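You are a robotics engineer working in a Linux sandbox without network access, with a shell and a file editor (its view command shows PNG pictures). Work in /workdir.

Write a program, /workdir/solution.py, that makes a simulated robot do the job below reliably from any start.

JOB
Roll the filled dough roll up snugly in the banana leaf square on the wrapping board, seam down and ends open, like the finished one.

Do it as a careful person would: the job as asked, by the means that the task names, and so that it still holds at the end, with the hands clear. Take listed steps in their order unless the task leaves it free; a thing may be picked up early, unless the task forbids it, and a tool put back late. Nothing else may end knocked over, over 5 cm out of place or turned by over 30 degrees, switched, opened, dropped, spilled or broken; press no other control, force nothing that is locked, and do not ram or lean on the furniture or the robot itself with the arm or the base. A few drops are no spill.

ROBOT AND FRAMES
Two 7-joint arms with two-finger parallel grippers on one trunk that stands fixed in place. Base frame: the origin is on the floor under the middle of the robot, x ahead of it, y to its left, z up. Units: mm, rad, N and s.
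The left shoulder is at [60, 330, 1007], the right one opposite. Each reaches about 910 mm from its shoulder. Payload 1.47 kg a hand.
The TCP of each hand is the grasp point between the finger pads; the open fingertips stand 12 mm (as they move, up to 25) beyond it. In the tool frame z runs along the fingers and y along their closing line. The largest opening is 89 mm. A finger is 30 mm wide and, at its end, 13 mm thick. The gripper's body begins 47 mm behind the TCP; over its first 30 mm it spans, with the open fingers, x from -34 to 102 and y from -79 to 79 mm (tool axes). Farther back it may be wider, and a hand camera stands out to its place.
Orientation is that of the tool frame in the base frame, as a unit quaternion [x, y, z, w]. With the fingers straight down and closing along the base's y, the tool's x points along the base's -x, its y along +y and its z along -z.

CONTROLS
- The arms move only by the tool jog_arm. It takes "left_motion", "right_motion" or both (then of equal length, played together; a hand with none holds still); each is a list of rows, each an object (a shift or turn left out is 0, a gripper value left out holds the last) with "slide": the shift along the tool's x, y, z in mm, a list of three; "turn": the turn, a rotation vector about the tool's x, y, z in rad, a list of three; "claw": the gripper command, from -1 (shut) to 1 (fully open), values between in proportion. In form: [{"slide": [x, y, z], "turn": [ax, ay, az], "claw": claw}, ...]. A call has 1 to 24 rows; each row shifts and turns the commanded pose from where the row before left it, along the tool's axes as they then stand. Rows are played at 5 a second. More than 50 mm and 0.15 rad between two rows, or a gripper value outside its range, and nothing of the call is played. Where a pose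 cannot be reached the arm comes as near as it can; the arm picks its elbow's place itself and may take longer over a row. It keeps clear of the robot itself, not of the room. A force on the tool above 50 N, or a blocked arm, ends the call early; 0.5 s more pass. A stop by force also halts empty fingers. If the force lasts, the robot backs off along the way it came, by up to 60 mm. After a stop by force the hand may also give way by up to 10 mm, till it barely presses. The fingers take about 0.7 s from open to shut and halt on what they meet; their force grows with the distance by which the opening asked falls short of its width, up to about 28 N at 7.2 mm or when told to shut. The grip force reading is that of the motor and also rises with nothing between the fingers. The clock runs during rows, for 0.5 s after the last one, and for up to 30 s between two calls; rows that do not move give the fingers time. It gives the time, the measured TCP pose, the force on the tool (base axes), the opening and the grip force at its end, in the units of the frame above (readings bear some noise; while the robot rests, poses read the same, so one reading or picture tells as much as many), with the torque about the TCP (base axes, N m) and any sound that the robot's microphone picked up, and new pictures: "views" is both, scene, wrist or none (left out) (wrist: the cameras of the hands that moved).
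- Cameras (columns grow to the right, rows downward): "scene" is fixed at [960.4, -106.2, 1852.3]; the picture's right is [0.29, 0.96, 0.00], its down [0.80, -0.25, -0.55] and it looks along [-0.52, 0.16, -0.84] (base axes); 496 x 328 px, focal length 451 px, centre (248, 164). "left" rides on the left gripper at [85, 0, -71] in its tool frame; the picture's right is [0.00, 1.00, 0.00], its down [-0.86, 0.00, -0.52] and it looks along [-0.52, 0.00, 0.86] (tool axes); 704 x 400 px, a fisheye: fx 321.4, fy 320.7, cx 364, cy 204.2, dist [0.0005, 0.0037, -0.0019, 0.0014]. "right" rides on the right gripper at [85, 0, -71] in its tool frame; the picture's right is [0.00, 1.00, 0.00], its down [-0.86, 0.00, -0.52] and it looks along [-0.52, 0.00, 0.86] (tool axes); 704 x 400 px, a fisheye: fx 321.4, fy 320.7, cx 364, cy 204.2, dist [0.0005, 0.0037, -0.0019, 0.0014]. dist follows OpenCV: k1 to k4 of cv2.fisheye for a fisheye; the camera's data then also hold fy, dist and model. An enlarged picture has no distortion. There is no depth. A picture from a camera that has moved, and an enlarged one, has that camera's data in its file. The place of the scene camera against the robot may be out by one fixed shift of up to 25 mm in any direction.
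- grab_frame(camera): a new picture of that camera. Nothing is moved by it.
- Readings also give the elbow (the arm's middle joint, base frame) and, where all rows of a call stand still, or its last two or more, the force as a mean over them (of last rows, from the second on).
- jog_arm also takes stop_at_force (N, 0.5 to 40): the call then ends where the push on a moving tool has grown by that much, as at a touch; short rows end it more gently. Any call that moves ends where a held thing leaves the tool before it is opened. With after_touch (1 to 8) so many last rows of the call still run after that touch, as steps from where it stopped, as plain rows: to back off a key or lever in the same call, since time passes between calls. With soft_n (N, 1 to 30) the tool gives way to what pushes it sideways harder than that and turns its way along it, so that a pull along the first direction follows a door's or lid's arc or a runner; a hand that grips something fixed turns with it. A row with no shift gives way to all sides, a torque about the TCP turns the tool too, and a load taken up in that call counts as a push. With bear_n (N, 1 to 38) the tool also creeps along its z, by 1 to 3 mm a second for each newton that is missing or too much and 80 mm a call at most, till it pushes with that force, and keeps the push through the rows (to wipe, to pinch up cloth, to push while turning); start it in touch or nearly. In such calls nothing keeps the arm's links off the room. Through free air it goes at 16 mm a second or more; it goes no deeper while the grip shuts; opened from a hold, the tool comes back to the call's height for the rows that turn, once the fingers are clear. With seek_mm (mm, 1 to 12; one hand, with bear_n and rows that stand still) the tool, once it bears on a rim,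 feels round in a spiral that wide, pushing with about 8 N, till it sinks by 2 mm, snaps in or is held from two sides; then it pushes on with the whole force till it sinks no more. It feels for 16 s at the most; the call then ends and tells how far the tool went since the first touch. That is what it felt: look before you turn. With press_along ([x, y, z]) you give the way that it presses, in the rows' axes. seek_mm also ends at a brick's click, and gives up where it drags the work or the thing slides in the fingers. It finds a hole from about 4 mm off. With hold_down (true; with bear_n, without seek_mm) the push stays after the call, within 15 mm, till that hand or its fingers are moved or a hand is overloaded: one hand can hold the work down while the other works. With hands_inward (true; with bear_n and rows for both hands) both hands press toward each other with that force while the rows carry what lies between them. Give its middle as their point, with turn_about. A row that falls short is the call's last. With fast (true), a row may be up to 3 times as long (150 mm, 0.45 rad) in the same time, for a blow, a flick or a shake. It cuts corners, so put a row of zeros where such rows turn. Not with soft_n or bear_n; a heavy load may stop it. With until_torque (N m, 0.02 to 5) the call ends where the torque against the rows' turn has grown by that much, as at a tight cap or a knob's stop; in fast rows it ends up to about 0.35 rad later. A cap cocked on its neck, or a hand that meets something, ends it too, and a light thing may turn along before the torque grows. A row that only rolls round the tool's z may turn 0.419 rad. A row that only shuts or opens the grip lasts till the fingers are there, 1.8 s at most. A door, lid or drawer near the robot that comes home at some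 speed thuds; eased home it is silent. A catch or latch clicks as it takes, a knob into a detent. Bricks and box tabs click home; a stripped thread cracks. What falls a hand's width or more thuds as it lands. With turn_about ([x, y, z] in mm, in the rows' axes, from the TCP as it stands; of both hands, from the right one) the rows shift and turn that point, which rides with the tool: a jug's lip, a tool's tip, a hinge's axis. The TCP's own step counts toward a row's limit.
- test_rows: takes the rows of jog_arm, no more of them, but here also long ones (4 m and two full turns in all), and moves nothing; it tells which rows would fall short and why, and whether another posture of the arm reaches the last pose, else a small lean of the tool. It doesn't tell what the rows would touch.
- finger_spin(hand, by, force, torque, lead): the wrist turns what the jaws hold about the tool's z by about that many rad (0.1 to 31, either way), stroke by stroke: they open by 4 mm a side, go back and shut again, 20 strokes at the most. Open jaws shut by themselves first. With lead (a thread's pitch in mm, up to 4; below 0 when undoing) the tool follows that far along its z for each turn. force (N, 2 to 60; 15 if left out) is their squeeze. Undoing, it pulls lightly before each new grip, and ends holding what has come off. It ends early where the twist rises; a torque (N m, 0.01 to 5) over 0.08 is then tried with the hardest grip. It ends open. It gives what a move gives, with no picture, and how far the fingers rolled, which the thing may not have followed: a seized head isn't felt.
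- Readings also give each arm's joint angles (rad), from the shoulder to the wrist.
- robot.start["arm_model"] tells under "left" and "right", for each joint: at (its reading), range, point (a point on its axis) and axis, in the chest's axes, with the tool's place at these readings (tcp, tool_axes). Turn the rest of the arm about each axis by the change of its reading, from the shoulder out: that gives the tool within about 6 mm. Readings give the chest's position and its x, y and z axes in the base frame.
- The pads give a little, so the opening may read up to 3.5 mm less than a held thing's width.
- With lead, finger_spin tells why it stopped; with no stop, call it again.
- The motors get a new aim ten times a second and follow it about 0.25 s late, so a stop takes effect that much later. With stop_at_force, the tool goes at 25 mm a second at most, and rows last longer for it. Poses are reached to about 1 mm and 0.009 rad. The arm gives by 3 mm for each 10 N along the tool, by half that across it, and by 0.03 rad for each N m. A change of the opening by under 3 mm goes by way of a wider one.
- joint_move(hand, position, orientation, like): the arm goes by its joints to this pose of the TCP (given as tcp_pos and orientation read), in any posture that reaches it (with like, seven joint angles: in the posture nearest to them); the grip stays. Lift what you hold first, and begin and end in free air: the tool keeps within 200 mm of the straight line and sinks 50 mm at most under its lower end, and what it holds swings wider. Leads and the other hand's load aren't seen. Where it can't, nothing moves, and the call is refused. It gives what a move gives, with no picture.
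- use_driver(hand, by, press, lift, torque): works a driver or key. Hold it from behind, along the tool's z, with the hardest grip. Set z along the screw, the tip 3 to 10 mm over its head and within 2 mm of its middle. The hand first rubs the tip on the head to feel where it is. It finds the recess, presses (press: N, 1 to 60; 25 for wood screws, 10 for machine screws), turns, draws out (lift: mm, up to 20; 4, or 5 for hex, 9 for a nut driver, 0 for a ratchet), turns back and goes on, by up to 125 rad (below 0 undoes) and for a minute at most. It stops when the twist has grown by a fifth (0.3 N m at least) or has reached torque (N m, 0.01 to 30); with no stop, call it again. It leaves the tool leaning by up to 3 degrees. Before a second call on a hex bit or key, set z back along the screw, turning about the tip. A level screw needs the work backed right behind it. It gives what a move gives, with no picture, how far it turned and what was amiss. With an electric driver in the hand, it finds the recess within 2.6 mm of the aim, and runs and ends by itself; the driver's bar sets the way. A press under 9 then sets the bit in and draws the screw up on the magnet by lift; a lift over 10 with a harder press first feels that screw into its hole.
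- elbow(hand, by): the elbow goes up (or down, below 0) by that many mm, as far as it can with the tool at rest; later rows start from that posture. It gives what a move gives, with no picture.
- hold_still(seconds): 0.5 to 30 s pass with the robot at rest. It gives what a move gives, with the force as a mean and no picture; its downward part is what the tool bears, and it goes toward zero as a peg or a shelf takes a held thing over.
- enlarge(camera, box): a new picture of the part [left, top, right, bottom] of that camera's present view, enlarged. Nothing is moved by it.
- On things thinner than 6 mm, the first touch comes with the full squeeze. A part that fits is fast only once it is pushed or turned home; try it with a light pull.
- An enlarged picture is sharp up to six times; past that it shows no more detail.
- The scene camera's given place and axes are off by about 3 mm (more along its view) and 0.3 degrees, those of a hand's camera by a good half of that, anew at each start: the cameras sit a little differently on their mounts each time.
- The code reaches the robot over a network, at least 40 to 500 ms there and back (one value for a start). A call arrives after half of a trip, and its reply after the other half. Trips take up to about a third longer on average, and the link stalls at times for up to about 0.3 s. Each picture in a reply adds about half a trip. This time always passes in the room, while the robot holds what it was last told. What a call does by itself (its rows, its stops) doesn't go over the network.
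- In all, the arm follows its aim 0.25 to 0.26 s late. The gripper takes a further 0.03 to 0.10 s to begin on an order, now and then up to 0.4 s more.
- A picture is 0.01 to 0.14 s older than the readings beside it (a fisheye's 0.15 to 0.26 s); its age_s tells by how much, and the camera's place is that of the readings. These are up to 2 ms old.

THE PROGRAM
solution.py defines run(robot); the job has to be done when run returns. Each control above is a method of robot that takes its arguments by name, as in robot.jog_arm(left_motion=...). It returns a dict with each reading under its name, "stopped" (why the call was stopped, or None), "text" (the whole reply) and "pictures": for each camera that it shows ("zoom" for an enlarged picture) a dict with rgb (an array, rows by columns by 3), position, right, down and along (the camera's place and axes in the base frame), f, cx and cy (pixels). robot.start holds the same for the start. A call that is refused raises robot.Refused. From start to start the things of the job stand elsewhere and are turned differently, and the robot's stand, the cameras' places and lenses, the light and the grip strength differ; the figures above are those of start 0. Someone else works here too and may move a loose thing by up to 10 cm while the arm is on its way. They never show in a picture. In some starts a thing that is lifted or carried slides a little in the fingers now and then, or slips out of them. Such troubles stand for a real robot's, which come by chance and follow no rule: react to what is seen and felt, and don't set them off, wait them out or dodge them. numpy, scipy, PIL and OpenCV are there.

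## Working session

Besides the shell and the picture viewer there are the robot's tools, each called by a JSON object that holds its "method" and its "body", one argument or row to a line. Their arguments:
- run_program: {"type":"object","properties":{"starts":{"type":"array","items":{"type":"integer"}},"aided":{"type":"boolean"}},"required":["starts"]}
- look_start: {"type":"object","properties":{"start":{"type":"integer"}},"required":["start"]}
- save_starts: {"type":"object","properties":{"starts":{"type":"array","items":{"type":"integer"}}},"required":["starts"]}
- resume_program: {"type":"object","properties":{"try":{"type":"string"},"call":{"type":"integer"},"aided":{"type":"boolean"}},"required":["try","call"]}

Start 0 reads:
clock: 0.0
left_tcp_pos: [399.4, 233.8, 1108.1]
left_orientation: [0.0, 1.0, 0.0, 0.0]
left_ft_force: [0.5, 0.3, -0.2]
left_moment: [-0.05, -0.03, 0.02]
left_grip_width: 89.0
left_gripper_force: 0.1
left_joint angles: [0.644, -0.435, -0.279, 2.037, -0.115, 1.524, -2.745]
left_elbow: [3.5, 387.1, 1294.5]
right_tcp_pos: [371.2, -124.0, 1098.0]
right_orientation: [0.0, 1.0, 0.0, 0.0]
right_ft_force: [0.0, 0.8, -0.5]
right_moment: [-0.02, -0.01, 0.02]
right_grip_width: 88.8
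right_gripper_force: 0.0
right_joint angles: [0.981, -0.372, -0.316, 2.014, -0.115, 1.484, -2.445]
right_elbow: [41.7, -390.1, 1296.8]
chest position: [-0.1, -0.0, 1007.1]
chest axes: [[1.0, 0.0, 0.0], [0.0, 1.0, 0.0], [0.0, 0.0, 1.0]]
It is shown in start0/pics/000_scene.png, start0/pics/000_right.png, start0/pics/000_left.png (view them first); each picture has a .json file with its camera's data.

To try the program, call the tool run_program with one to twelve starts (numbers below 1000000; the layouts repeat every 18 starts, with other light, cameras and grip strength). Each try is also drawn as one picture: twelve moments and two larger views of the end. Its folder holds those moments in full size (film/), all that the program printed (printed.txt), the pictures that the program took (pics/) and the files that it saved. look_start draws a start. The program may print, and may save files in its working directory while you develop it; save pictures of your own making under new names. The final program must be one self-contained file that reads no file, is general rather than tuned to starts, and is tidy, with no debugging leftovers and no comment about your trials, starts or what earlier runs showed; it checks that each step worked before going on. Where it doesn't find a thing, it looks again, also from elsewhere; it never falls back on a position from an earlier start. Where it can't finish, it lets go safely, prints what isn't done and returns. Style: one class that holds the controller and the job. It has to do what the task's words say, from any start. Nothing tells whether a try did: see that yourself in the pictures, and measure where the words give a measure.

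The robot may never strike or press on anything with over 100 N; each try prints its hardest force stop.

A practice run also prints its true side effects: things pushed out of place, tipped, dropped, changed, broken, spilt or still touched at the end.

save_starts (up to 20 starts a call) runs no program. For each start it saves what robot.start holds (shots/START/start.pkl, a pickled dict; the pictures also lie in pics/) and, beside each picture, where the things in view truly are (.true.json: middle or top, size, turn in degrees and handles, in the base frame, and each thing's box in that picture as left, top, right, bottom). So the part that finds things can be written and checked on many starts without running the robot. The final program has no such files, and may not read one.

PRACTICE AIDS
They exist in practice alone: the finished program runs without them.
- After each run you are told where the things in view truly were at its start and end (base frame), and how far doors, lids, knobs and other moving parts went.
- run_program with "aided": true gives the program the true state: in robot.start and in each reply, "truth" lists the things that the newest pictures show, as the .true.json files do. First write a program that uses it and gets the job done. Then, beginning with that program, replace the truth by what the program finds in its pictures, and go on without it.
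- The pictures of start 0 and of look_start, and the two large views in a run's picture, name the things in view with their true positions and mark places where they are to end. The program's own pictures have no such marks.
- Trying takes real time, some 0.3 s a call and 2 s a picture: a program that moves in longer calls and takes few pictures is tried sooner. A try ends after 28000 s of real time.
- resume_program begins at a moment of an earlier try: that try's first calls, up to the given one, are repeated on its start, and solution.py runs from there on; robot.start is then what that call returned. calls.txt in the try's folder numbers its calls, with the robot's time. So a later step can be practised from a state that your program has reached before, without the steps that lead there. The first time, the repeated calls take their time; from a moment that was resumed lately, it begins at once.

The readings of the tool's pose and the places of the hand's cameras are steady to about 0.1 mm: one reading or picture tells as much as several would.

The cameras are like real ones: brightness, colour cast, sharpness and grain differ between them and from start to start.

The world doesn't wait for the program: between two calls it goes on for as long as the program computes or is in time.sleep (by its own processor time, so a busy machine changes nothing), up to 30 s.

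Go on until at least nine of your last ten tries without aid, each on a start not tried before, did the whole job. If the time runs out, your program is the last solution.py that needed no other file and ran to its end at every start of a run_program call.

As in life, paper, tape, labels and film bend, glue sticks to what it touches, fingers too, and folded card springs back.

```bash
cd /workdir; ls -laR . | head -50; cat start0/pics/*.json; nproc; free -g
```

```text
.:
total 16
drwxr-xr-x  4 agent agent 4096 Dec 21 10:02 .
drwxr-xr-x 22 root  root  4096 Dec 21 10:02 ..
drwxr-xr-x  2 agent agent 4096 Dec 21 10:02 pics
drwxr-xr-x  3 agent agent 4096 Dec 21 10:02 start0

./pics:
total 8
drwxr-xr-x 2 agent agent 4096 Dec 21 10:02 .
drwxr-xr-x 4 agent agent 4096 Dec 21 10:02 ..

./start0:
total 12
drwxr-xr-x 3 agent agent 4096 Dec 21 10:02 .
drwxr-xr-x 4 agent agent 4096 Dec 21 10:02 ..
drwxr-xr-x 2 agent agent 4096 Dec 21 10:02 pics

./start0/pics:
total 1036
drwxr-xr-x 2 agent agent   4096 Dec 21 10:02 .
drwxr-xr-x 3 agent agent   4096 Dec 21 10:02 ..
-rw-r--r-- 1 agent agent    267 Jan  1  1970 000_left.json
-rw-r--r-- 1 agent agent 389978 Jan  1  1970 000_left.png
-rw-r--r-- 1 agent agent    271 Jan  1  1970 000_right.json
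-rw-r--r-- 1 agent agent 377312 Jan  1  1970 000_right.png
-rw-r--r-- 1 agent agent    195 Jan  1  1970 000_scene.json
-rw-r--r-- 1 agent agent 264844 Jan  1  1970 000_scene.png
{"position": [313.6, 233.9, 1178.8], "right": [0.0001, 1.0, -0.0002], "down": [0.8561, -0.0, 0.5169], "along": [0.5169, -0.0003, -0.8561], "f": 321.4, "cx": 364.0, "cy": 204.2, "fy": 320.7, "dist": [0.0005, 0.0037, -0.0019, 0.0014], "model": "fisheye", "age_s": 0.19}{"position": [285.9, -124.0, 1167.9], "right": [0.0004, 1.0, -0.0009], "down": [0.8555, 0.0002, 0.5178], "along": [0.5178, -0.0009, -0.8555], "f": 321.4, "cx": 364.0, "cy": 204.2, "fy": 320.7, "dist": [0.0005, 0.0037, -0.0019, 0.0014], "model": "fisheye", "age_s": 0.193}{"position": [960.4, -106.2, 1852.3], "right": [0.293, 0.9561, 0.0], "down": [0.8008, -0.2454, -0.5463], "along": [-0.5223, 0.1601, -0.8376], "f": 450.6, "cx": 248.0, "cy": 164.0, "age_s": 0.073}2
               total        used        free      shared  buff/cache   available
Mem:               3           0           3           0           0           3
Swap:              0           0           0
```

View /workdir/start0/pics/000_scene.png

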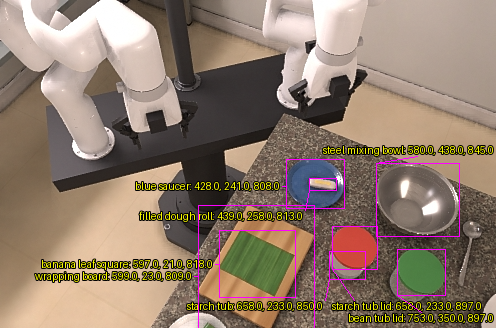

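View /workdir/start0/pics/000_right.png

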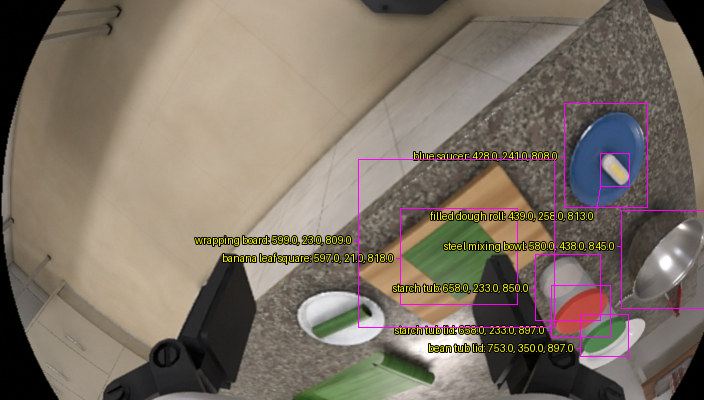

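View /workdir/start0/pics/000_left.png

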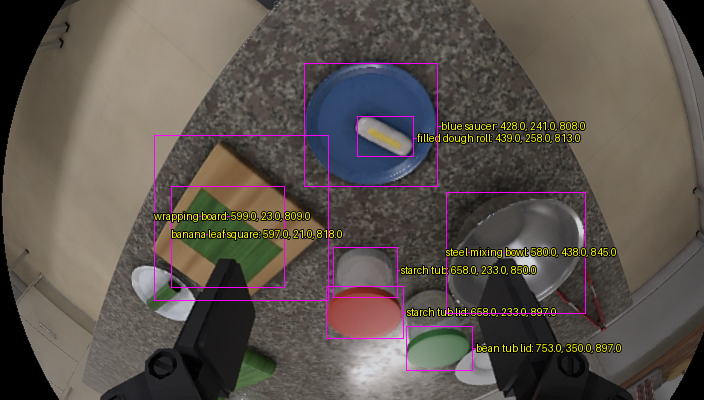

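{"method": "save_starts", "body": {
  "starts": [0,1,2,3,4,5,6,7,8,9,10,11,12,13,14,15,16,17]
}}

```text
shots/0: start.pkl, pics/000_scene.true.json, pics/000_right.true.json, pics/000_left.true.json
shots/1: start.pkl, pics/000_scene.true.json, pics/000_right.true.json, pics/000_left.true.json
shots/2: start.pkl, pics/000_scene.true.json, pics/000_right.true.json, pics/000_left.true.json
shots/3: start.pkl, pics/000_scene.true.json, pics/000_right.true.json, pics/000_left.true.json
shots/4: start.pkl, pics/000_scene.true.json, pics/000_right.true.json, pics/000_left.true.json
shots/5: start.pkl, pics/000_scene.true.json, pics/000_right.true.json, pics/000_left.true.json
shots/6: start.pkl, pics/000_scene.true.json, pics/000_right.true.json, pics/000_left.true.json
shots/7: start.pkl, pics/000_scene.true.json, pics/000_right.true.json, pics/000_left.true.json
shots/8: start.pkl, pics/000_scene.true.json, pics/000_right.true.json, pics/000_left.true.json
shots/9: start.pkl, pics/000_scene.true.json, pics/000_right.true.json, pics/000_left.true.json
shots/10: start.pkl, pics/000_scene.true.json, pics/000_right.true.json, pics/000_left.true.json
shots/11: start.pkl, pics/000_scene.true.json, pics/000_right.true.json, pics/000_left.true.json
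shots/12: start.pkl, pics/000_scene.true.json, pics/000_right.true.json, pics/000_left.true.json
shots/13: start.pkl, pics/000_scene.true.json, pics/000_right.true.json, pics/000_left.true.json
shots/14: start.pkl, pics/000_scene.true.json, pics/000_right.true.json, pics/000_left.true.json
shots/15: start.pkl, pics/000_scene.true.json, pics/000_right.true.json, pics/000_left.true.json
shots/16: start.pkl, pics/000_scene.true.json, pics/000_right.true.json, pics/000_left.true.json
shots/17: start.pkl, pics/000_scene.true.json, pics/000_right.true.json, pics/000_left.true.json
```

```bash
cd /workdir; ls shots/0 shots/0/pics; cat shots/0/pics/*.true.json; python3 -c "
import pickle
d=pickle.load(open('shots/0/start.pkl','rb'))
for k,v in d.items():
    if k!='pictures': print(k, v)
print({k:list(v) for k,v in d['pictures'].items()})
"; python3 -V; pip list 2>/dev/null
```

```text
shots/0:
pics
start.pkl

shots/0/pics:
000_left.json
000_left.png
000_left.true.json
000_right.json
000_right.png
000_right.true.json
000_scene.json
000_scene.png
000_scene.true.json
{"time_s": 0.0, "things": [{"name": "banana leaf square", "centre": [597.0, 21.0, 818.0], "corners": [[503.0, 8.0, 818.0], [585.0, -73.0, 818.0], [690.0, 34.0, 818.0], [609.0, 115.0, 818.0]], "top_z": 818.0, "box": [171, 186, 284, 287]}, {"name": "filled dough roll", "centre": [439.0, 258.0, 813.0], "size": [72.0, 26.0, 17.0], "yaw": -118.0, "tilt": 3, "foot_top_z": [804.0, 823.0], "box": [357, 116, 413, 156]}, {"name": "blue saucer", "centre": [428.0, 241.0, 808.0], "size": [156.0, 156.0, 15.0], "yaw": 124.0, "tilt": 0, "foot_top_z": [800.0, 815.0], "box": [304, 63, 437, 186]}, {"name": "starch tub lid", "centre": [658.0, 233.0, 897.0], "size": [101.0, 101.0, 12.0], "yaw": 135.0, "tilt": 0, "foot_top_z": [891.0, 903.0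], "box": [326, 286, 403, 338]}, {"name": "starch tub", "centre": [658.0, 233.0, 850.0], "size": [92.0, 90.0, 100.0], "yaw": 135.0, "tilt": 0, "foot_top_z": [800.0, 900.0], "box": [333, 247, 397, 297]}, {"name": "steel mixing bowl", "centre": [580.0, 438.0, 845.0], "size": [200.0, 197.0, 90.0], "yaw": 135.0, "tilt": 0, "foot_top_z": [800.0, 890.0], "box": [446, 192, 585, 313]}, {"name": "wrapping board", "centre": [599.0, 23.0, 809.0], "size": [260.0, 190.0, 18.0], "yaw": -45.0, "tilt": 0, "foot_top_z": [800.0, 818.0], "box": [154, 135, 328, 300]}, {"name": "bean tub lid", "centre": [753.0, 350.0, 897.0], "size": [101.0, 101.0, 12.0], "yaw": 135.0, "tilt": 0, "foot_top_z": [891.0, 903.0], "box": [406, 326, 472, 370]}]}{"time_s": 0.0, "things": [{"name": "banana leaf square", "centre": [597.0, 21.0, 818.0], "corners": [[503.0, 8.0, 818.0], [585.0, -73.0, 818.0], [690.0, 34.0, 818.0], [609.0, 115.0, 818.0]], "top_z": 818.0, "box": [400, 208, 517, 304]}, {"name": "filled dough roll", "centre": [439.0, 258.0, 813.0], "size": [72.0, 26.0, 17.0], "yaw": -118.0, "tilt": 3, "foot_top_z": [804.0, 823.0], "box": [600, 153, 629, 186]}, {"name": "blue saucer", "centre": [428.0, 241.0, 808.0], "size": [156.0, 156.0, 15.0], "yaw": 124.0, "tilt": 0, "foot_top_z": [800.0, 815.0], "box": [564, 103, 647, 207]}, {"name": "starch tub lid", "centre": [658.0, 233.0, 897.0], "size": [101.0, 101.0, 12.0], "yaw": 135.0, "tilt": 0, "foot_top_z": [891.0, 903.0], "box": [551, 285, 610, 337]}, {"name": "starch tub", "centre": [658.0, 233.0, 850.0], "size": [92.0, 90.0, 100.0], "yaw": 135.0, "tilt": 0, "foot_top_z": [800.0, 900.0], "box": [535, 254, 600, 320]}, {"name": "steel mixing bowl", "centre": [580.0, 438.0, 845.0], "size": [200.0, 197.0, 90.0], "yaw": 135.0, "tilt": 0, "foot_top_z": [800.0, 890.0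], "box": [621, 210, 707, 308]}, {"name": "wrapping board", "centre": [599.0, 23.0, 809.0], "size": [260.0, 190.0, 18.0], "yaw": -45.0, "tilt": 0, "foot_top_z": [800.0, 818.0], "box": [358, 159, 554, 327]}, {"name": "bean tub lid", "centre": [753.0, 350.0, 897.0], "size": [101.0, 101.0, 12.0], "yaw": 135.0, "tilt": 0, "foot_top_z": [891.0, 903.0], "box": [580, 314, 628, 356]}]}{"time_s": 0.0, "things": [{"name": "banana leaf square", "centre": [597.0, 21.0, 818.0], "corners": [[503.0, 8.0, 818.0], [585.0, -73.0, 818.0], [690.0, 34.0, 818.0], [609.0, 115.0, 818.0]], "top_z": 818.0, "box": [219, 230, 295, 297]}, {"name": "filled dough roll", "centre": [439.0, 258.0, 813.0], "size": [72.0, 26.0, 17.0], "yaw": -118.0, "tilt": 3, "foot_top_z": [804.0, 823.0], "box": [309, 178, 336, 190]}, {"name": "blue saucer", "centre": [428.0, 241.0, 808.0], "size": [156.0, 156.0, 15.0], "yaw": 124.0, "tilt": 0, "foot_top_z": [800.0, 815.0], "box": [286, 159, 344, 208]}, {"name": "starch tub lid", "centre": [658.0, 233.0, 897.0], "size": [101.0, 101.0, 12.0], "yaw": 135.0, "tilt": 0, "foot_top_z": [891.0, 903.0], "box": [332, 226, 377, 269]}, {"name": "starch tub", "centre": [658.0, 233.0, 850.0], "size": [92.0, 90.0, 100.0], "yaw": 135.0, "tilt": 0, "foot_top_z": [800.0, 900.0], "box": [329, 251, 365, 279]}, {"name": "steel mixing bowl", "centre": [580.0, 438.0, 845.0], "size": [200.0, 197.0, 90.0], "yaw": 135.0, "tilt": 0, "foot_top_z": [800.0, 890.0], "box": [376, 163, 459, 236]}, {"name": "wrapping board", "centre": [599.0, 23.0, 809.0], "size": [260.0, 190.0, 18.0], "yaw": -45.0, "tilt": 0, "foot_top_z": [800.0, 818.0], "box": [198, 205, 314, 328]}, {"name": "bean tub lid", "centre": [753.0, 350.0, 897.0], "size": [101.0, 101.0, 12.0], "yaw": 135.0, "tilt": 0, "foot_top_z": [891.0, 903.0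], "box": [397, 249, 445, 295]}]}stopped None
text clock: 0.0
left_tcp_pos: [399.4, 233.8, 1108.1]
left_orientation: [0.0, 1.0, 0.0, 0.0]
left_ft_force: [0.5, 0.3, -0.2]
left_moment: [-0.05, -0.03, 0.02]
left_grip_width: 89.0
left_gripper_force: 0.1
left_joint angles: [0.644, -0.435, -0.279, 2.037, -0.115, 1.524, -2.745]
left_elbow: [3.5, 387.1, 1294.5]
right_tcp_pos: [371.2, -124.0, 1098.0]
right_orientation: [0.0, 1.0, 0.0, 0.0]
right_ft_force: [0.0, 0.8, -0.5]
right_moment: [-0.02, -0.01, 0.02]
right_grip_width: 88.8
right_gripper_force: 0.0
right_joint angles: [0.981, -0.372, -0.316, 2.014, -0.115, 1.484, -2.445]
right_elbow: [41.7, -390.1, 1296.8]
chest position: [-0.1, -0.0, 1007.1]
chest axes: [[1.0, 0.0, 0.0], [0.0, 1.0, 0.0], [0.0, 0.0, 1.0]]
clock 0.0
left_tcp_pos [399.4, 233.8, 1108.1]
left_orientation [0.0, 1.0, 0.0, 0.0]
left_ft_force [0.5, 0.3, -0.2]
left_moment [-0.05, -0.03, 0.02]
left_grip_width 89.0
left_gripper_force 0.1
left_joint angles [0.644, -0.435, -0.279, 2.037, -0.115, 1.524, -2.745]
left_elbow [3.5, 387.1, 1294.5]
right_tcp_pos [371.2, -124.0, 1098.0]
right_orientation [0.0, 1.0, 0.0, 0.0]
right_ft_force [0.0, 0.8, -0.5]
right_moment [-0.02, -0.01, 0.02]
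right_grip_width 88.8
right_gripper_force 0.0
right_joint angles [0.981, -0.372, -0.316, 2.014, -0.115, 1.484, -2.445]
right_elbow [41.7, -390.1, 1296.8]
chest position [-0.1, -0.0, 1007.1]
chest axes [[1.0, 0.0, 0.0], [0.0, 1.0, 0.0], [0.0, 0.0, 1.0]]
arm_model {'left': {'at': [0.64403, -0.43406, -0.27855, 2.03715, -0.11606, 1.52402, -2.7461], 'range': [[-3.05433, 3.05433], [-2.02458, 2.05949], [-3.05433, 3.05433], [-0.05236, 3.15905], [-3.05433, 3.05433], [-1.65806, 3.10669], [-3.05433, 3.05433]], 'point': [[60.0, 330.0, 0.0], [60.0, 330.0, 0.0], [-38.5, 404.0, 265.8], [6.8, 388.0, 287.1], [329.3, 263.1, 347.9], [329.3, 263.1, 347.9], [399.4, 233.8, 250.9]], 'axis': [[0.0, 0.0, -1.0], [0.6004, 0.7997, 0.0], [0.3363, -0.2525, -0.9073], [0.3777, 0.9187, -0.1157], [-0.9218, 0.3849, 0.0469], [0.3853, 0.9228, 0.0], [0.0001, -0.0001, 1.0]], 'slides': [False, False, False, False, False, False, False], 'tcp': [399.4, 233.8, 101.1], 'tool_axes': [[-1.0, 0.0, 0.0001], [0.0, 1.0, 0.0001], [-0.0001, 0.0001, -1.0]]}, 'right': {'at': [0.98157, -0.37228, -0.31608, 2.01446, -0.11449, 1.48301, -2.44538], 'range': [[-3.05433, 3.05433], [-2.02458, 2.05949], [-3.05433, 3.05433], [-0.05236, 3.15905], [-3.05433, 3.05433], [-1.65806, 3.10669], [-3.05433, 3.05433]], 'point': [[60.0, -330.0, 0.0], [60.0, -330.0, 0.0], [0.8, -418.6, 272.9], [40.2, -389.0, 291.1], [312.8, -172.7, 337.8], [312.8, -172.7, 337.8], [371.2, -124.0, 240.8]], 'axis': [[0.0, 0.0, 1.0], [-0.8314, 0.5557, 0.0], [-0.2021, -0.3025, 0.9315], [-0.6294, 0.7688, 0.1131], [0.7645, 0.6387, -0.0875], [-0.6412, 0.7674, -0.0008], [0.0006, -0.0005, -1.0]], 'slides': [False, False, False, False, False, False, False], 'tcp': [371.3, -124.1, 91.0], 'tool_axes': [[-1.0, 0.0002, -0.0006], [0.0002, 1.0, -0.0005], [0.0006, -0.0005, -1.0]]}}
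{'scene': ['position', 'right', 'down', 'along', 'f', 'cx', 'cy', 'age_s', 'rgb'], 'right': ['position', 'right', 'down', 'along', 'f', 'cx', 'cy', 'fy', 'dist', 'model', 'age_s', 'rgb'], 'left': ['position', 'right', 'down', 'along', 'f', 'cx', 'cy', 'fy', 'dist', 'model', 'age_s', 'rgb']}
Python 3.13.15
```

```bash
cd /workdir; cat > ov.py <<'E'
import json,glob,pickle,numpy as np
from PIL import Image
for s in range(18):
    th={}
    for c in ['scene','left','right']:
        for t in json.load(open(f'shots/{s}/pics/000_{c}.true.json'))['things']: th[t['name']]=t
    d=pickle.load(open(f'shots/{s}/start.pkl','rb'))
    print('---',s,d['left_tcp_pos'],d['right_tcp_pos'],d['chest position'], d['pictures']['scene']['position'])
    for n,t in th.items():
        if 'leaf square' in n:
            c=np.array(t['corners']); print('  ',n,t['centre'],t['corners'],np.round(np.linalg.norm(c-np.roll(c,1,0),axis=1)))
        else: print('  ',n,t['centre'],t.get('size'),t.get('yaw'),t.get('tilt'),t.get('foot_top_z'))
for c,(w,h) in dict(scene=(496,328)).items():
    im=Image.new('RGB',(w*4,h*5))
    for s in range(18):
        d=pickle.load(open(f'shots/{s}/start.pkl','rb'))
        im.paste(Image.fromarray(d['pictures'][c]['rgb']).resize((w,h)),((s%4)*w,(s//4)*h))
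    im.save(f'all_{c}.png')
E
python3 ov.py
```

```text
--- 0 [399.4, 233.8, 1108.1] [371.2, -124.0, 1098.0] [-0.1, -0.0, 1007.1] [ 960.4 -106.2 1852.3]
   banana leaf square [597.0, 21.0, 818.0] [[503.0, 8.0, 818.0], [585.0, -73.0, 818.0], [690.0, 34.0, 818.0], [609.0, 115.0, 818.0]] [151. 115. 150. 115.]
   filled dough roll [439.0, 258.0, 813.0] [72.0, 26.0, 17.0] -118.0 3 [804.0, 823.0]
   blue saucer [428.0, 241.0, 808.0] [156.0, 156.0, 15.0] 124.0 0 [800.0, 815.0]
   starch tub lid [658.0, 233.0, 897.0] [101.0, 101.0, 12.0] 135.0 0 [891.0, 903.0]
   starch tub [658.0, 233.0, 850.0] [92.0, 90.0, 100.0] 135.0 0 [800.0, 900.0]
   steel mixing bowl [580.0, 438.0, 845.0] [200.0, 197.0, 90.0] 135.0 0 [800.0, 890.0]
   wrapping board [599.0, 23.0, 809.0] [260.0, 190.0, 18.0] -45.0 0 [800.0, 818.0]
   bean tub lid [753.0, 350.0, 897.0] [101.0, 101.0, 12.0] 135.0 0 [891.0, 903.0]
--- 1 [400.5, 231.6, 1058.7] [440.4, -141.4, 1048.7] [0.2, 0.2, 1007.0] [ 939.1   45.7 1475.7]
   banana leaf square [646.0, 17.0, 818.0] [[553.0, -2.0, 818.0], [640.0, -78.0, 818.0], [739.0, 35.0, 818.0], [652.0, 111.0, 818.0]] [150. 116. 150. 116.]
   filled dough roll [462.0, 147.0, 813.0] [72.0, 26.0, 17.0] 34.0 5 [804.0, 823.0]
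   blue saucer [463.0, 186.0, 808.0] [156.0, 156.0, 15.0] 139.0 0 [800.0, 815.0]
   wrapping board [648.0, 19.0, 809.0] [260.0, 190.0, 18.0] -41.0 0 [800.0, 818.0]
   starch tub lid [728.0, 233.0, 897.0] [101.0, 101.0, 12.0] 135.0 0 [891.0, 903.0]
   steel mixing bowl [651.0, 438.0, 845.0] [200.0, 197.0, 90.0] 135.0 0 [800.0, 890.0]
   starch tub [728.0, 233.0, 850.0] [92.0, 90.0, 100.0] 135.0 0 [800.0, 900.0]
   finished leaf roll [817.0, -166.0, 815.0] [115.0, 30.0, 19.0] -53.0 0 [805.0, 825.0]
   white saucer [817.0, -166.0, 808.0] [156.0, 156.0, 15.0] 135.0 0 [800.0, 815.0]
--- 2 [380.4, 92.9, 1138.3] [429.4, -296.9, 1092.9] [0.2, -0.2, 1007.0] [ 869.2 -493.2 1338.1]
   banana leaf square [638.0, -140.0, 818.0] [[544.0, -152.0, 818.0], [625.0, -234.0, 818.0], [732.0, -128.0, 818.0], [650.0, -46.0, 818.0]] [150. 115. 151. 116.]
   filled dough roll [450.0, 54.0, 813.0] [72.0, 26.0, 17.0] -1.0 3 [804.0, 823.0]
   blue saucer [448.0, 83.0, 808.0] [156.0, 156.0, 15.0] 145.0 0 [800.0, 815.0]
   wrapping board [640.0, -138.0, 809.0] [260.0, 190.0, 18.0] -45.0 0 [800.0, 818.0]
   starch tub lid [728.0, 92.0, 897.0] [101.0, 101.0, 12.0] 135.0 0 [891.0, 903.0]
   steel mixing bowl [651.0, 297.0, 845.0] [200.0, 197.0, 90.0] 135.0 0 [800.0, 890.0]
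--- 3 [369.1, 131.0, 1133.1] [433.7, -161.6, 1055.4] [0.1, -0.1, 1006.9] [ 752.4  416.3 1489.1]
   banana leaf square [662.0, -61.0, 818.0] [[569.0, -75.0, 818.0], [651.0, -155.0, 818.0], [755.0, -47.0, 818.0], [673.0, 33.0, 818.0]] [150. 115. 150. 115.]
   filled dough roll [514.0, 119.0, 813.0] [72.0, 26.0, 17.0] 112.0 3 [804.0, 823.0]
   blue saucer [489.0, 130.0, 808.0] [156.0, 156.0, 15.0] 115.0 0 [800.0, 815.0]
   wrapping board [664.0, -59.0, 809.0] [260.0, 190.0, 18.0] -44.0 0 [800.0, 818.0]
   starch tub lid [728.0, 163.0, 897.0] [101.0, 101.0, 12.0] 135.0 0 [891.0, 903.0]
--- 4 [345.4, 184.3, 1109.8] [364.1, -144.4, 1120.4] [-0.0, -0.2, 1007.0] [ 626.8  597.1 1386.9]
   banana leaf square [636.0, -62.0, 818.0] [[542.0, -75.0, 818.0], [625.0, -155.0, 818.0], [729.0, -48.0, 818.0], [647.0, 32.0, 818.0]] [150. 115. 149. 115.]
   filled dough roll [520.0, 202.0, 808.0] [72.0, 26.0, 17.0] 119.0 3 [799.0, 818.0]
   blue saucer [449.0, 140.0, 808.0] [156.0, 156.0, 15.0] 139.0 0 [800.0, 815.0]
   wrapping board [638.0, -59.0, 809.0] [260.0, 190.0, 18.0] -44.0 0 [800.0, 818.0]
   starch tub lid [728.0, 163.0, 897.0] [101.0, 101.0, 12.0] 135.0 0 [891.0, 903.0]
   steel mixing bowl [651.0, 368.0, 845.0] [200.0, 197.0, 90.0] 135.0 0 [800.0, 890.0]
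--- 5 [370.3, 126.8, 1095.7] [338.1, -198.0, 1129.4] [-0.1, -0.1, 1007.1] [ 672.   460.1 1445.6]
   banana leaf square [652.0, -128.0, 818.0] [[561.0, -151.0, 818.0], [651.0, -222.0, 818.0], [744.0, -104.0, 818.0], [653.0, -33.0, 818.0]] [150. 115. 150. 115.]
   filled dough roll [389.0, -14.0, 808.0] [72.0, 26.0, 17.0] -65.0 3 [799.0, 818.0]
   blue saucer [470.0, 39.0, 808.0] [156.0, 156.0, 15.0] 135.0 0 [800.0, 815.0]
   starch tub lid [728.0, 92.0, 897.0] [101.0, 101.0, 12.0] 135.0 0 [891.0, 903.0]
   steel mixing bowl [651.0, 297.0, 845.0] [200.0, 197.0, 90.0] 135.0 0 [800.0, 890.0]
   starch tub [728.0, 92.0, 850.0] [92.0, 90.0, 100.0] 135.0 0 [800.0, 900.0]
--- 6 [361.0, 151.5, 1101.9] [433.2, -162.8, 1063.1] [0.1, 0.0, 1006.9] [1010.4  146.9 1378.6]
   banana leaf square [628.0, -74.0, 818.0] [[612.0, -167.0, 818.0], [722.0, -65.0, 818.0], [643.0, 19.0, 818.0], [534.0, -84.0, 818.0]] [114. 150. 115. 150.]
   filled dough roll [356.0, 176.0, 808.0] [72.0, 26.0, 17.0] -162.0 3 [799.0, 818.0]
   blue saucer [435.0, 74.0, 808.0] [156.0, 156.0, 15.0] 135.0 0 [800.0, 815.0]
   wrapping board [630.0, -72.0, 809.0] [260.0, 190.0, 18.0] -47.0 0 [800.0, 818.0]
   starch tub lid [693.0, 127.0, 897.0] [101.0, 101.0, 12.0] 135.0 0 [891.0, 903.0]
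   steel mixing bowl [615.0, 332.0, 845.0] [200.0, 197.0, 90.0] 135.0 0 [800.0, 890.0]
   starch tub [693.0, 127.0, 850.0] [92.0, 90.0, 100.0] 135.0 0 [800.0, 900.0]
   finished leaf roll [781.0, -272.0, 815.0] [115.0, 30.0, 19.0] -53.0 0 [805.0, 825.0]
   white saucer [781.0, -272.0, 808.0] [156.0, 156.0, 15.0] 135.0 0 [800.0, 815.0]
--- 7 [428.5, 174.2, 1067.5] [426.2, -180.3, 1075.8] [-0.0, 0.1, 1006.9] [ 965.8 -284.6 1323.9]
   banana leaf square [615.0, -92.0, 818.0] [[522.0, -109.0, 818.0], [608.0, -186.0, 818.0], [708.0, -74.0, 818.0], [622.0, 2.0, 818.0]] [149. 115. 150. 115.]
   filled dough roll [498.0, 108.0, 813.0] [72.0, 26.0, 17.0] 114.0 3 [804.0, 823.0]
   blue saucer [455.0, 86.0, 808.0] [156.0, 156.0, 15.0] 137.0 0 [800.0, 815.0]
   starch tub lid [693.0, 127.0, 897.0] [101.0, 101.0, 12.0] 135.0 0 [891.0, 903.0]
   steel mixing bowl [615.0, 332.0, 845.0] [200.0, 197.0, 90.0] 135.0 0 [800.0, 890.0]
   wrapping board [617.0, -90.0, 809.0] [260.0, 190.0, 18.0] -42.0 0 [800.0, 818.0]
   starch tub [693.0, 127.0, 850.0] [92.0, 90.0, 100.0] 135.0 0 [800.0, 900.0]
   bean tub lid [788.0, 244.0, 897.0] [101.0, 101.0, 12.0] 135.0 0 [891.0, 903.0]
   bean tub [788.0, 244.0, 850.0] [92.0, 90.0, 100.0] 135.0 0 [800.0, 900.0]
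--- 8 [362.5, 148.1, 1140.3] [326.9, -215.5, 1128.4] [0.2, -0.1, 1007.0] [ 880.8  289.8 1343. ]
   banana leaf square [445.0, -141.0, 818.0] [[366.0, -194.0, 818.0], [515.0, -204.0, 818.0], [523.0, -89.0, 818.0], [374.0, -79.0, 818.0]] [115. 149. 115. 149.]
   filled dough roll [481.0, 163.0, 813.0] [72.0, 26.0, 17.0] -176.0 3 [804.0, 823.0]
   wrapping board [448.0, -142.0, 809.0] [260.0, 190.0, 18.0] -94.0 0 [800.0, 818.0]
   blue saucer [494.0, 120.0, 808.0] [156.0, 156.0, 15.0] 111.0 0 [800.0, 815.0]
   finished leaf roll [410.0, -395.0, 815.0] [115.0, 30.0, 19.0] -98.0 0 [805.0, 825.0]
   white saucer [410.0, -395.0, 808.0] [156.0, 156.0, 15.0] 90.0 0 [800.0, 815.0]
   starch tub lid [630.0, -50.0, 897.0] [101.0, 101.0, 12.0] 90.0 0 [891.0, 903.0]
   starch tub [630.0, -50.0, 850.0] [92.0, 90.0, 100.0] 90.0 0 [800.0, 900.0]
--- 9 [446.1, 123.9, 1044.5] [409.2, -215.8, 1050.3] [-0.0, -0.1, 1007.2] [ 927.   315.9 1398.6]
   banana leaf square [615.0, -148.0, 818.0] [[599.0, -241.0, 818.0], [709.0, -139.0, 818.0], [631.0, -55.0, 818.0], [521.0, -157.0, 818.0]] [115. 150. 115. 150.]
   filled dough roll [461.0, 132.0, 813.0] [72.0, 26.0, 17.0] 16.0 7 [803.0, 823.0]
   blue saucer [468.0, 86.0, 808.0] [156.0, 156.0, 15.0] 129.0 0 [800.0, 815.0]
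   starch tub lid [693.0, 57.0, 897.0] [101.0, 101.0, 12.0] 135.0 0 [891.0, 903.0]
   steel mixing bowl [615.0, 262.0, 845.0] [200.0, 197.0, 90.0] 135.0 0 [800.0, 890.0]
   wrapping board [617.0, -146.0, 809.0] [260.0, 190.0, 18.0] -47.0 0 [800.0, 818.0]
   starch tub [693.0, 57.0, 850.0] [92.0, 90.0, 100.0] 135.0 0 [800.0, 900.0]
   bean tub lid [788.0, 173.0, 897.0] [101.0, 101.0, 12.0] 135.0 0 [891.0, 903.0]
   bean tub [788.0, 173.0, 850.0] [92.0, 90.0, 100.0] 135.0 0 [800.0, 900.0]
   soup spoon [760.0, 350.0, 809.0] [177.0, 45.0, 18.0] 139.0 0 [800.0, 818.0]
--- 10 [381.2, 90.5, 1134.7] [341.6, -191.5, 1112.2] [-0.1, -0.3, 1006.9] [ 715.   229.  1486.9]
   banana leaf square [435.0, -150.0, 818.0] [[347.0, -184.0, 818.0], [491.0, -226.0, 818.0], [523.0, -115.0, 818.0], [379.0, -73.0, 818.0]] [116. 150. 116. 150.]
   filled dough roll [384.0, 150.0, 813.0] [72.0, 26.0, 17.0] 57.0 3 [804.0, 823.0]
   wrapping board [438.0, -150.0, 809.0] [260.0, 190.0, 18.0] -106.0 0 [800.0, 818.0]
   blue saucer [406.0, 137.0, 808.0] [156.0, 156.0, 15.0] 89.0 0 [800.0, 815.0]
   finished leaf roll [410.0, -395.0, 815.0] [115.0, 30.0, 19.0] -98.0 0 [805.0, 825.0]
   starch tub lid [630.0, -50.0, 897.0] [101.0, 101.0, 12.0] 90.0 0 [891.0, 903.0]
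   white saucer [410.0, -395.0, 808.0] [156.0, 156.0, 15.0] 90.0 0 [800.0, 815.0]
   starch tub [630.0, -50.0, 850.0] [92.0, 90.0, 100.0] 90.0 0 [800.0, 900.0]
--- 11 [434.0, 160.7, 1054.6] [355.5, -164.1, 1143.5] [-0.1, 0.1, 1006.9] [ 815.7 -396.8 1419.9]
   banana leaf square [629.0, -87.0, 818.0] [[535.0, -100.0, 818.0], [617.0, -181.0, 818.0], [722.0, -74.0, 818.0], [640.0, 7.0, 818.0]] [150. 115. 150. 115.]
   filled dough roll [487.0, 124.0, 813.0] [72.0, 26.0, 17.0] -126.0 3 [804.0, 823.0]
   blue saucer [479.0, 155.0, 808.0] [156.0, 156.0, 15.0] 153.0 0 [800.0, 815.0]
   starch tub lid [693.0, 127.0, 897.0] [101.0, 101.0, 12.0] 135.0 0 [891.0, 903.0]
   steel mixing bowl [615.0, 332.0, 845.0] [200.0, 197.0, 90.0] 135.0 0 [800.0, 890.0]
   starch tub [693.0, 127.0, 850.0] [92.0, 90.0, 100.0] 135.0 0 [800.0, 900.0]
   bean tub lid [788.0, 244.0, 897.0] [101.0, 101.0, 12.0] 135.0 0 [891.0, 903.0]
   wrapping board [631.0, -85.0, 809.0] [260.0, 190.0, 18.0] -44.0 0 [800.0, 818.0]
   bean tub [788.0, 244.0, 850.0] [92.0, 90.0, 100.0] 135.0 0 [800.0, 900.0]
--- 12 [495.8, 269.7, 1041.8] [366.2, -139.0, 1101.4] [-0.2, 0.0, 1007.0] [ 674.  -345.2 1491.8]
   banana leaf square [590.0, -64.0, 818.0] [[497.0, -79.0, 818.0], [581.0, -158.0, 818.0], [684.0, -48.0, 818.0], [600.0, 30.0, 818.0]] [150. 115. 151. 115.]
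   filled dough roll [419.0, 151.0, 813.0] [72.0, 26.0, 17.0] -136.0 3 [804.0, 823.0]
   steel mixing bowl [580.0, 368.0, 845.0] [200.0, 197.0, 90.0] 135.0 0 [800.0, 890.0]
   starch tub lid [658.0, 163.0, 897.0] [101.0, 101.0, 12.0] 135.0 0 [891.0, 903.0]
   starch tub [658.0, 163.0, 850.0] [92.0, 90.0, 100.0] 135.0 0 [800.0, 900.0]
   blue saucer [388.0, 143.0, 808.0] [156.0, 156.0, 15.0] 127.0 0 [800.0, 815.0]
   bean tub lid [753.0, 279.0, 897.0] [101.0, 101.0, 12.0] 135.0 0 [891.0, 903.0]
   bean tub [753.0, 279.0, 850.0] [92.0, 90.0, 100.0] 135.0 0 [800.0, 900.0]
   soup spoon [725.0, 456.0, 809.0] [177.0, 45.0, 18.0] 139.0 0 [800.0, 818.0]
   wrapping board [592.0, -61.0, 809.0] [260.0, 190.0, 18.0] -43.0 0 [800.0, 818.0]
--- 13 [381.4, 88.7, 1091.1] [336.4, -200.3, 1138.9] [-0.1, -0.1, 1007.1] [ 835.   -15.3 1547.8]
   banana leaf square [607.0, -158.0, 818.0] [[585.0, -250.0, 818.0], [701.0, -155.0, 818.0], [629.0, -66.0, 818.0], [512.0, -161.0, 818.0]] [115. 150. 114. 151.]
   filled dough roll [445.0, 24.0, 813.0] [72.0, 26.0, 17.0] 174.0 7 [803.0, 823.0]
   blue saucer [440.0, 69.0, 808.0] [156.0, 156.0, 15.0] 112.0 0 [800.0, 815.0]
   starch tub lid [693.0, 57.0, 897.0] [101.0, 101.0, 12.0] 135.0 0 [891.0, 903.0]
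   steel mixing bowl [615.0, 262.0, 845.0] [200.0, 197.0, 90.0] 135.0 0 [800.0, 890.0]
   starch tub [693.0, 57.0, 850.0] [92.0, 90.0, 100.0] 135.0 0 [800.0, 900.0]
   wrapping board [609.0, -156.0, 809.0] [260.0, 190.0, 18.0] -51.0 0 [800.0, 818.0]
--- 14 [400.2, 232.7, 1100.0] [356.9, -161.2, 1111.2] [-0.1, 0.2, 1007.1] [ 862.2  518.3 1362.1]
   banana leaf square [666.0, -33.0, 818.0] [[643.0, -125.0, 818.0], [760.0, -32.0, 818.0], [689.0, 58.0, 818.0], [571.0, -35.0, 818.0]] [115. 149. 115. 150.]
   filled dough roll [390.0, 218.0, 808.0] [72.0, 26.0, 17.0] -123.0 7 [798.0, 818.0]
   blue saucer [441.0, 132.0, 808.0] [156.0, 156.0, 15.0] 121.0 0 [800.0, 815.0]
   steel mixing bowl [651.0, 368.0, 845.0] [200.0, 197.0, 90.0] 135.0 0 [800.0, 890.0]
   starch tub lid [728.0, 163.0, 897.0] [101.0, 101.0, 12.0] 135.0 0 [891.0, 903.0]
   starch tub [728.0, 163.0, 850.0] [92.0, 90.0, 100.0] 135.0 0 [800.0, 900.0]
--- 15 [457.8, 68.3, 1135.2] [343.4, -188.3, 1106.2] [0.0, 0.1, 1006.9] [ 867.8 -480.2 1338.8]
   banana leaf square [614.0, -174.0, 818.0] [[521.0, -192.0, 818.0], [607.0, -269.0, 818.0], [707.0, -157.0, 818.0], [622.0, -80.0, 818.0]] [151. 115. 150. 115.]
   filled dough roll [342.0, 28.0, 808.0] [72.0, 26.0, 17.0] 63.0 3 [799.0, 818.0]
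   starch tub lid [693.0, 57.0, 897.0] [101.0, 101.0, 12.0] 135.0 0 [891.0, 903.0]
   blue saucer [435.0, 4.0, 808.0] [156.0, 156.0, 15.0] 135.0 0 [800.0, 815.0]
   starch tub [693.0, 57.0, 850.0] [92.0, 90.0, 100.0] 135.0 0 [800.0, 900.0]
   steel mixing bowl [615.0, 262.0, 845.0] [200.0, 197.0, 90.0] 135.0 0 [800.0, 890.0]
   wrapping board [616.0, -172.0, 809.0] [260.0, 190.0, 18.0] -42.0 0 [800.0, 818.0]
   bean tub lid [788.0, 173.0, 897.0] [101.0, 101.0, 12.0] 135.0 0 [891.0, 903.0]
--- 16 [411.8, 211.2, 1043.3] [359.1, -156.0, 1141.8] [-0.0, -0.1, 1007.0] [ 659.8 -481.5 1348.8]
   banana leaf square [567.0, -65.0, 818.0] [[551.0, -158.0, 818.0], [661.0, -56.0, 818.0], [583.0, 29.0, 818.0], [473.0, -73.0, 818.0]] [115. 150. 115. 150.]
   filled dough roll [495.0, 193.0, 813.0] [72.0, 26.0, 17.0] -121.0 3 [804.0, 823.0]
   blue saucer [460.0, 205.0, 808.0] [156.0, 156.0, 15.0] 133.0 0 [800.0, 815.0]
   starch tub lid [658.0, 163.0, 897.0] [101.0, 101.0, 12.0] 135.0 0 [891.0, 903.0]
   steel mixing bowl [580.0, 368.0, 845.0] [200.0, 197.0, 90.0] 135.0 0 [800.0, 890.0]
   starch tub [658.0, 163.0, 850.0] [92.0, 90.0, 100.0] 135.0 0 [800.0, 900.0]
   bean tub lid [753.0, 279.0, 897.0] [101.0, 101.0, 12.0] 135.0 0 [891.0, 903.0]
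   wrapping board [569.0, -63.0, 809.0] [260.0, 190.0, 18.0] -47.0 0 [800.0, 818.0]
   bean tub [753.0, 279.0, 850.0] [92.0, 90.0, 100.0] 135.0 0 [800.0, 900.0]
--- 17 [332.7, 206.5, 1148.4] [452.3, -97.2, 1047.1] [-0.2, 0.0, 1007.0] [ 945.3  183.5 1327. ]
   banana leaf square [532.0, -34.0, 818.0] [[438.0, -46.0, 818.0], [519.0, -128.0, 818.0], [625.0, -22.0, 818.0], [544.0, 60.0, 818.0]] [150. 115. 150. 115.]
   filled dough roll [369.0, 200.0, 813.0] [72.0, 26.0, 17.0] -43.0 3 [804.0, 823.0]
   wrapping board [534.0, -32.0, 809.0] [260.0, 190.0, 18.0] -45.0 0 [800.0, 818.0]
   blue saucer [369.0, 200.0, 808.0] [156.0, 156.0, 15.0] 137.0 0 [800.0, 815.0]
   finished leaf roll [710.0, -202.0, 815.0] [115.0, 30.0, 19.0] -53.0 0 [805.0, 825.0]
   white saucer [711.0, -202.0, 808.0] [156.0, 156.0, 15.0] 135.0 0 [800.0, 815.0]
   starch tub lid [622.0, 198.0, 897.0] [101.0, 101.0, 12.0] 135.0 0 [891.0, 903.0]
   starch tub [622.0, 198.0, 850.0] [92.0, 90.0, 100.0] 135.0 0 [800.0, 900.0]
   steel mixing bowl [544.0, 403.0, 845.0] [200.0, 197.0, 90.0] 135.0 0 [800.0, 890.0]
```

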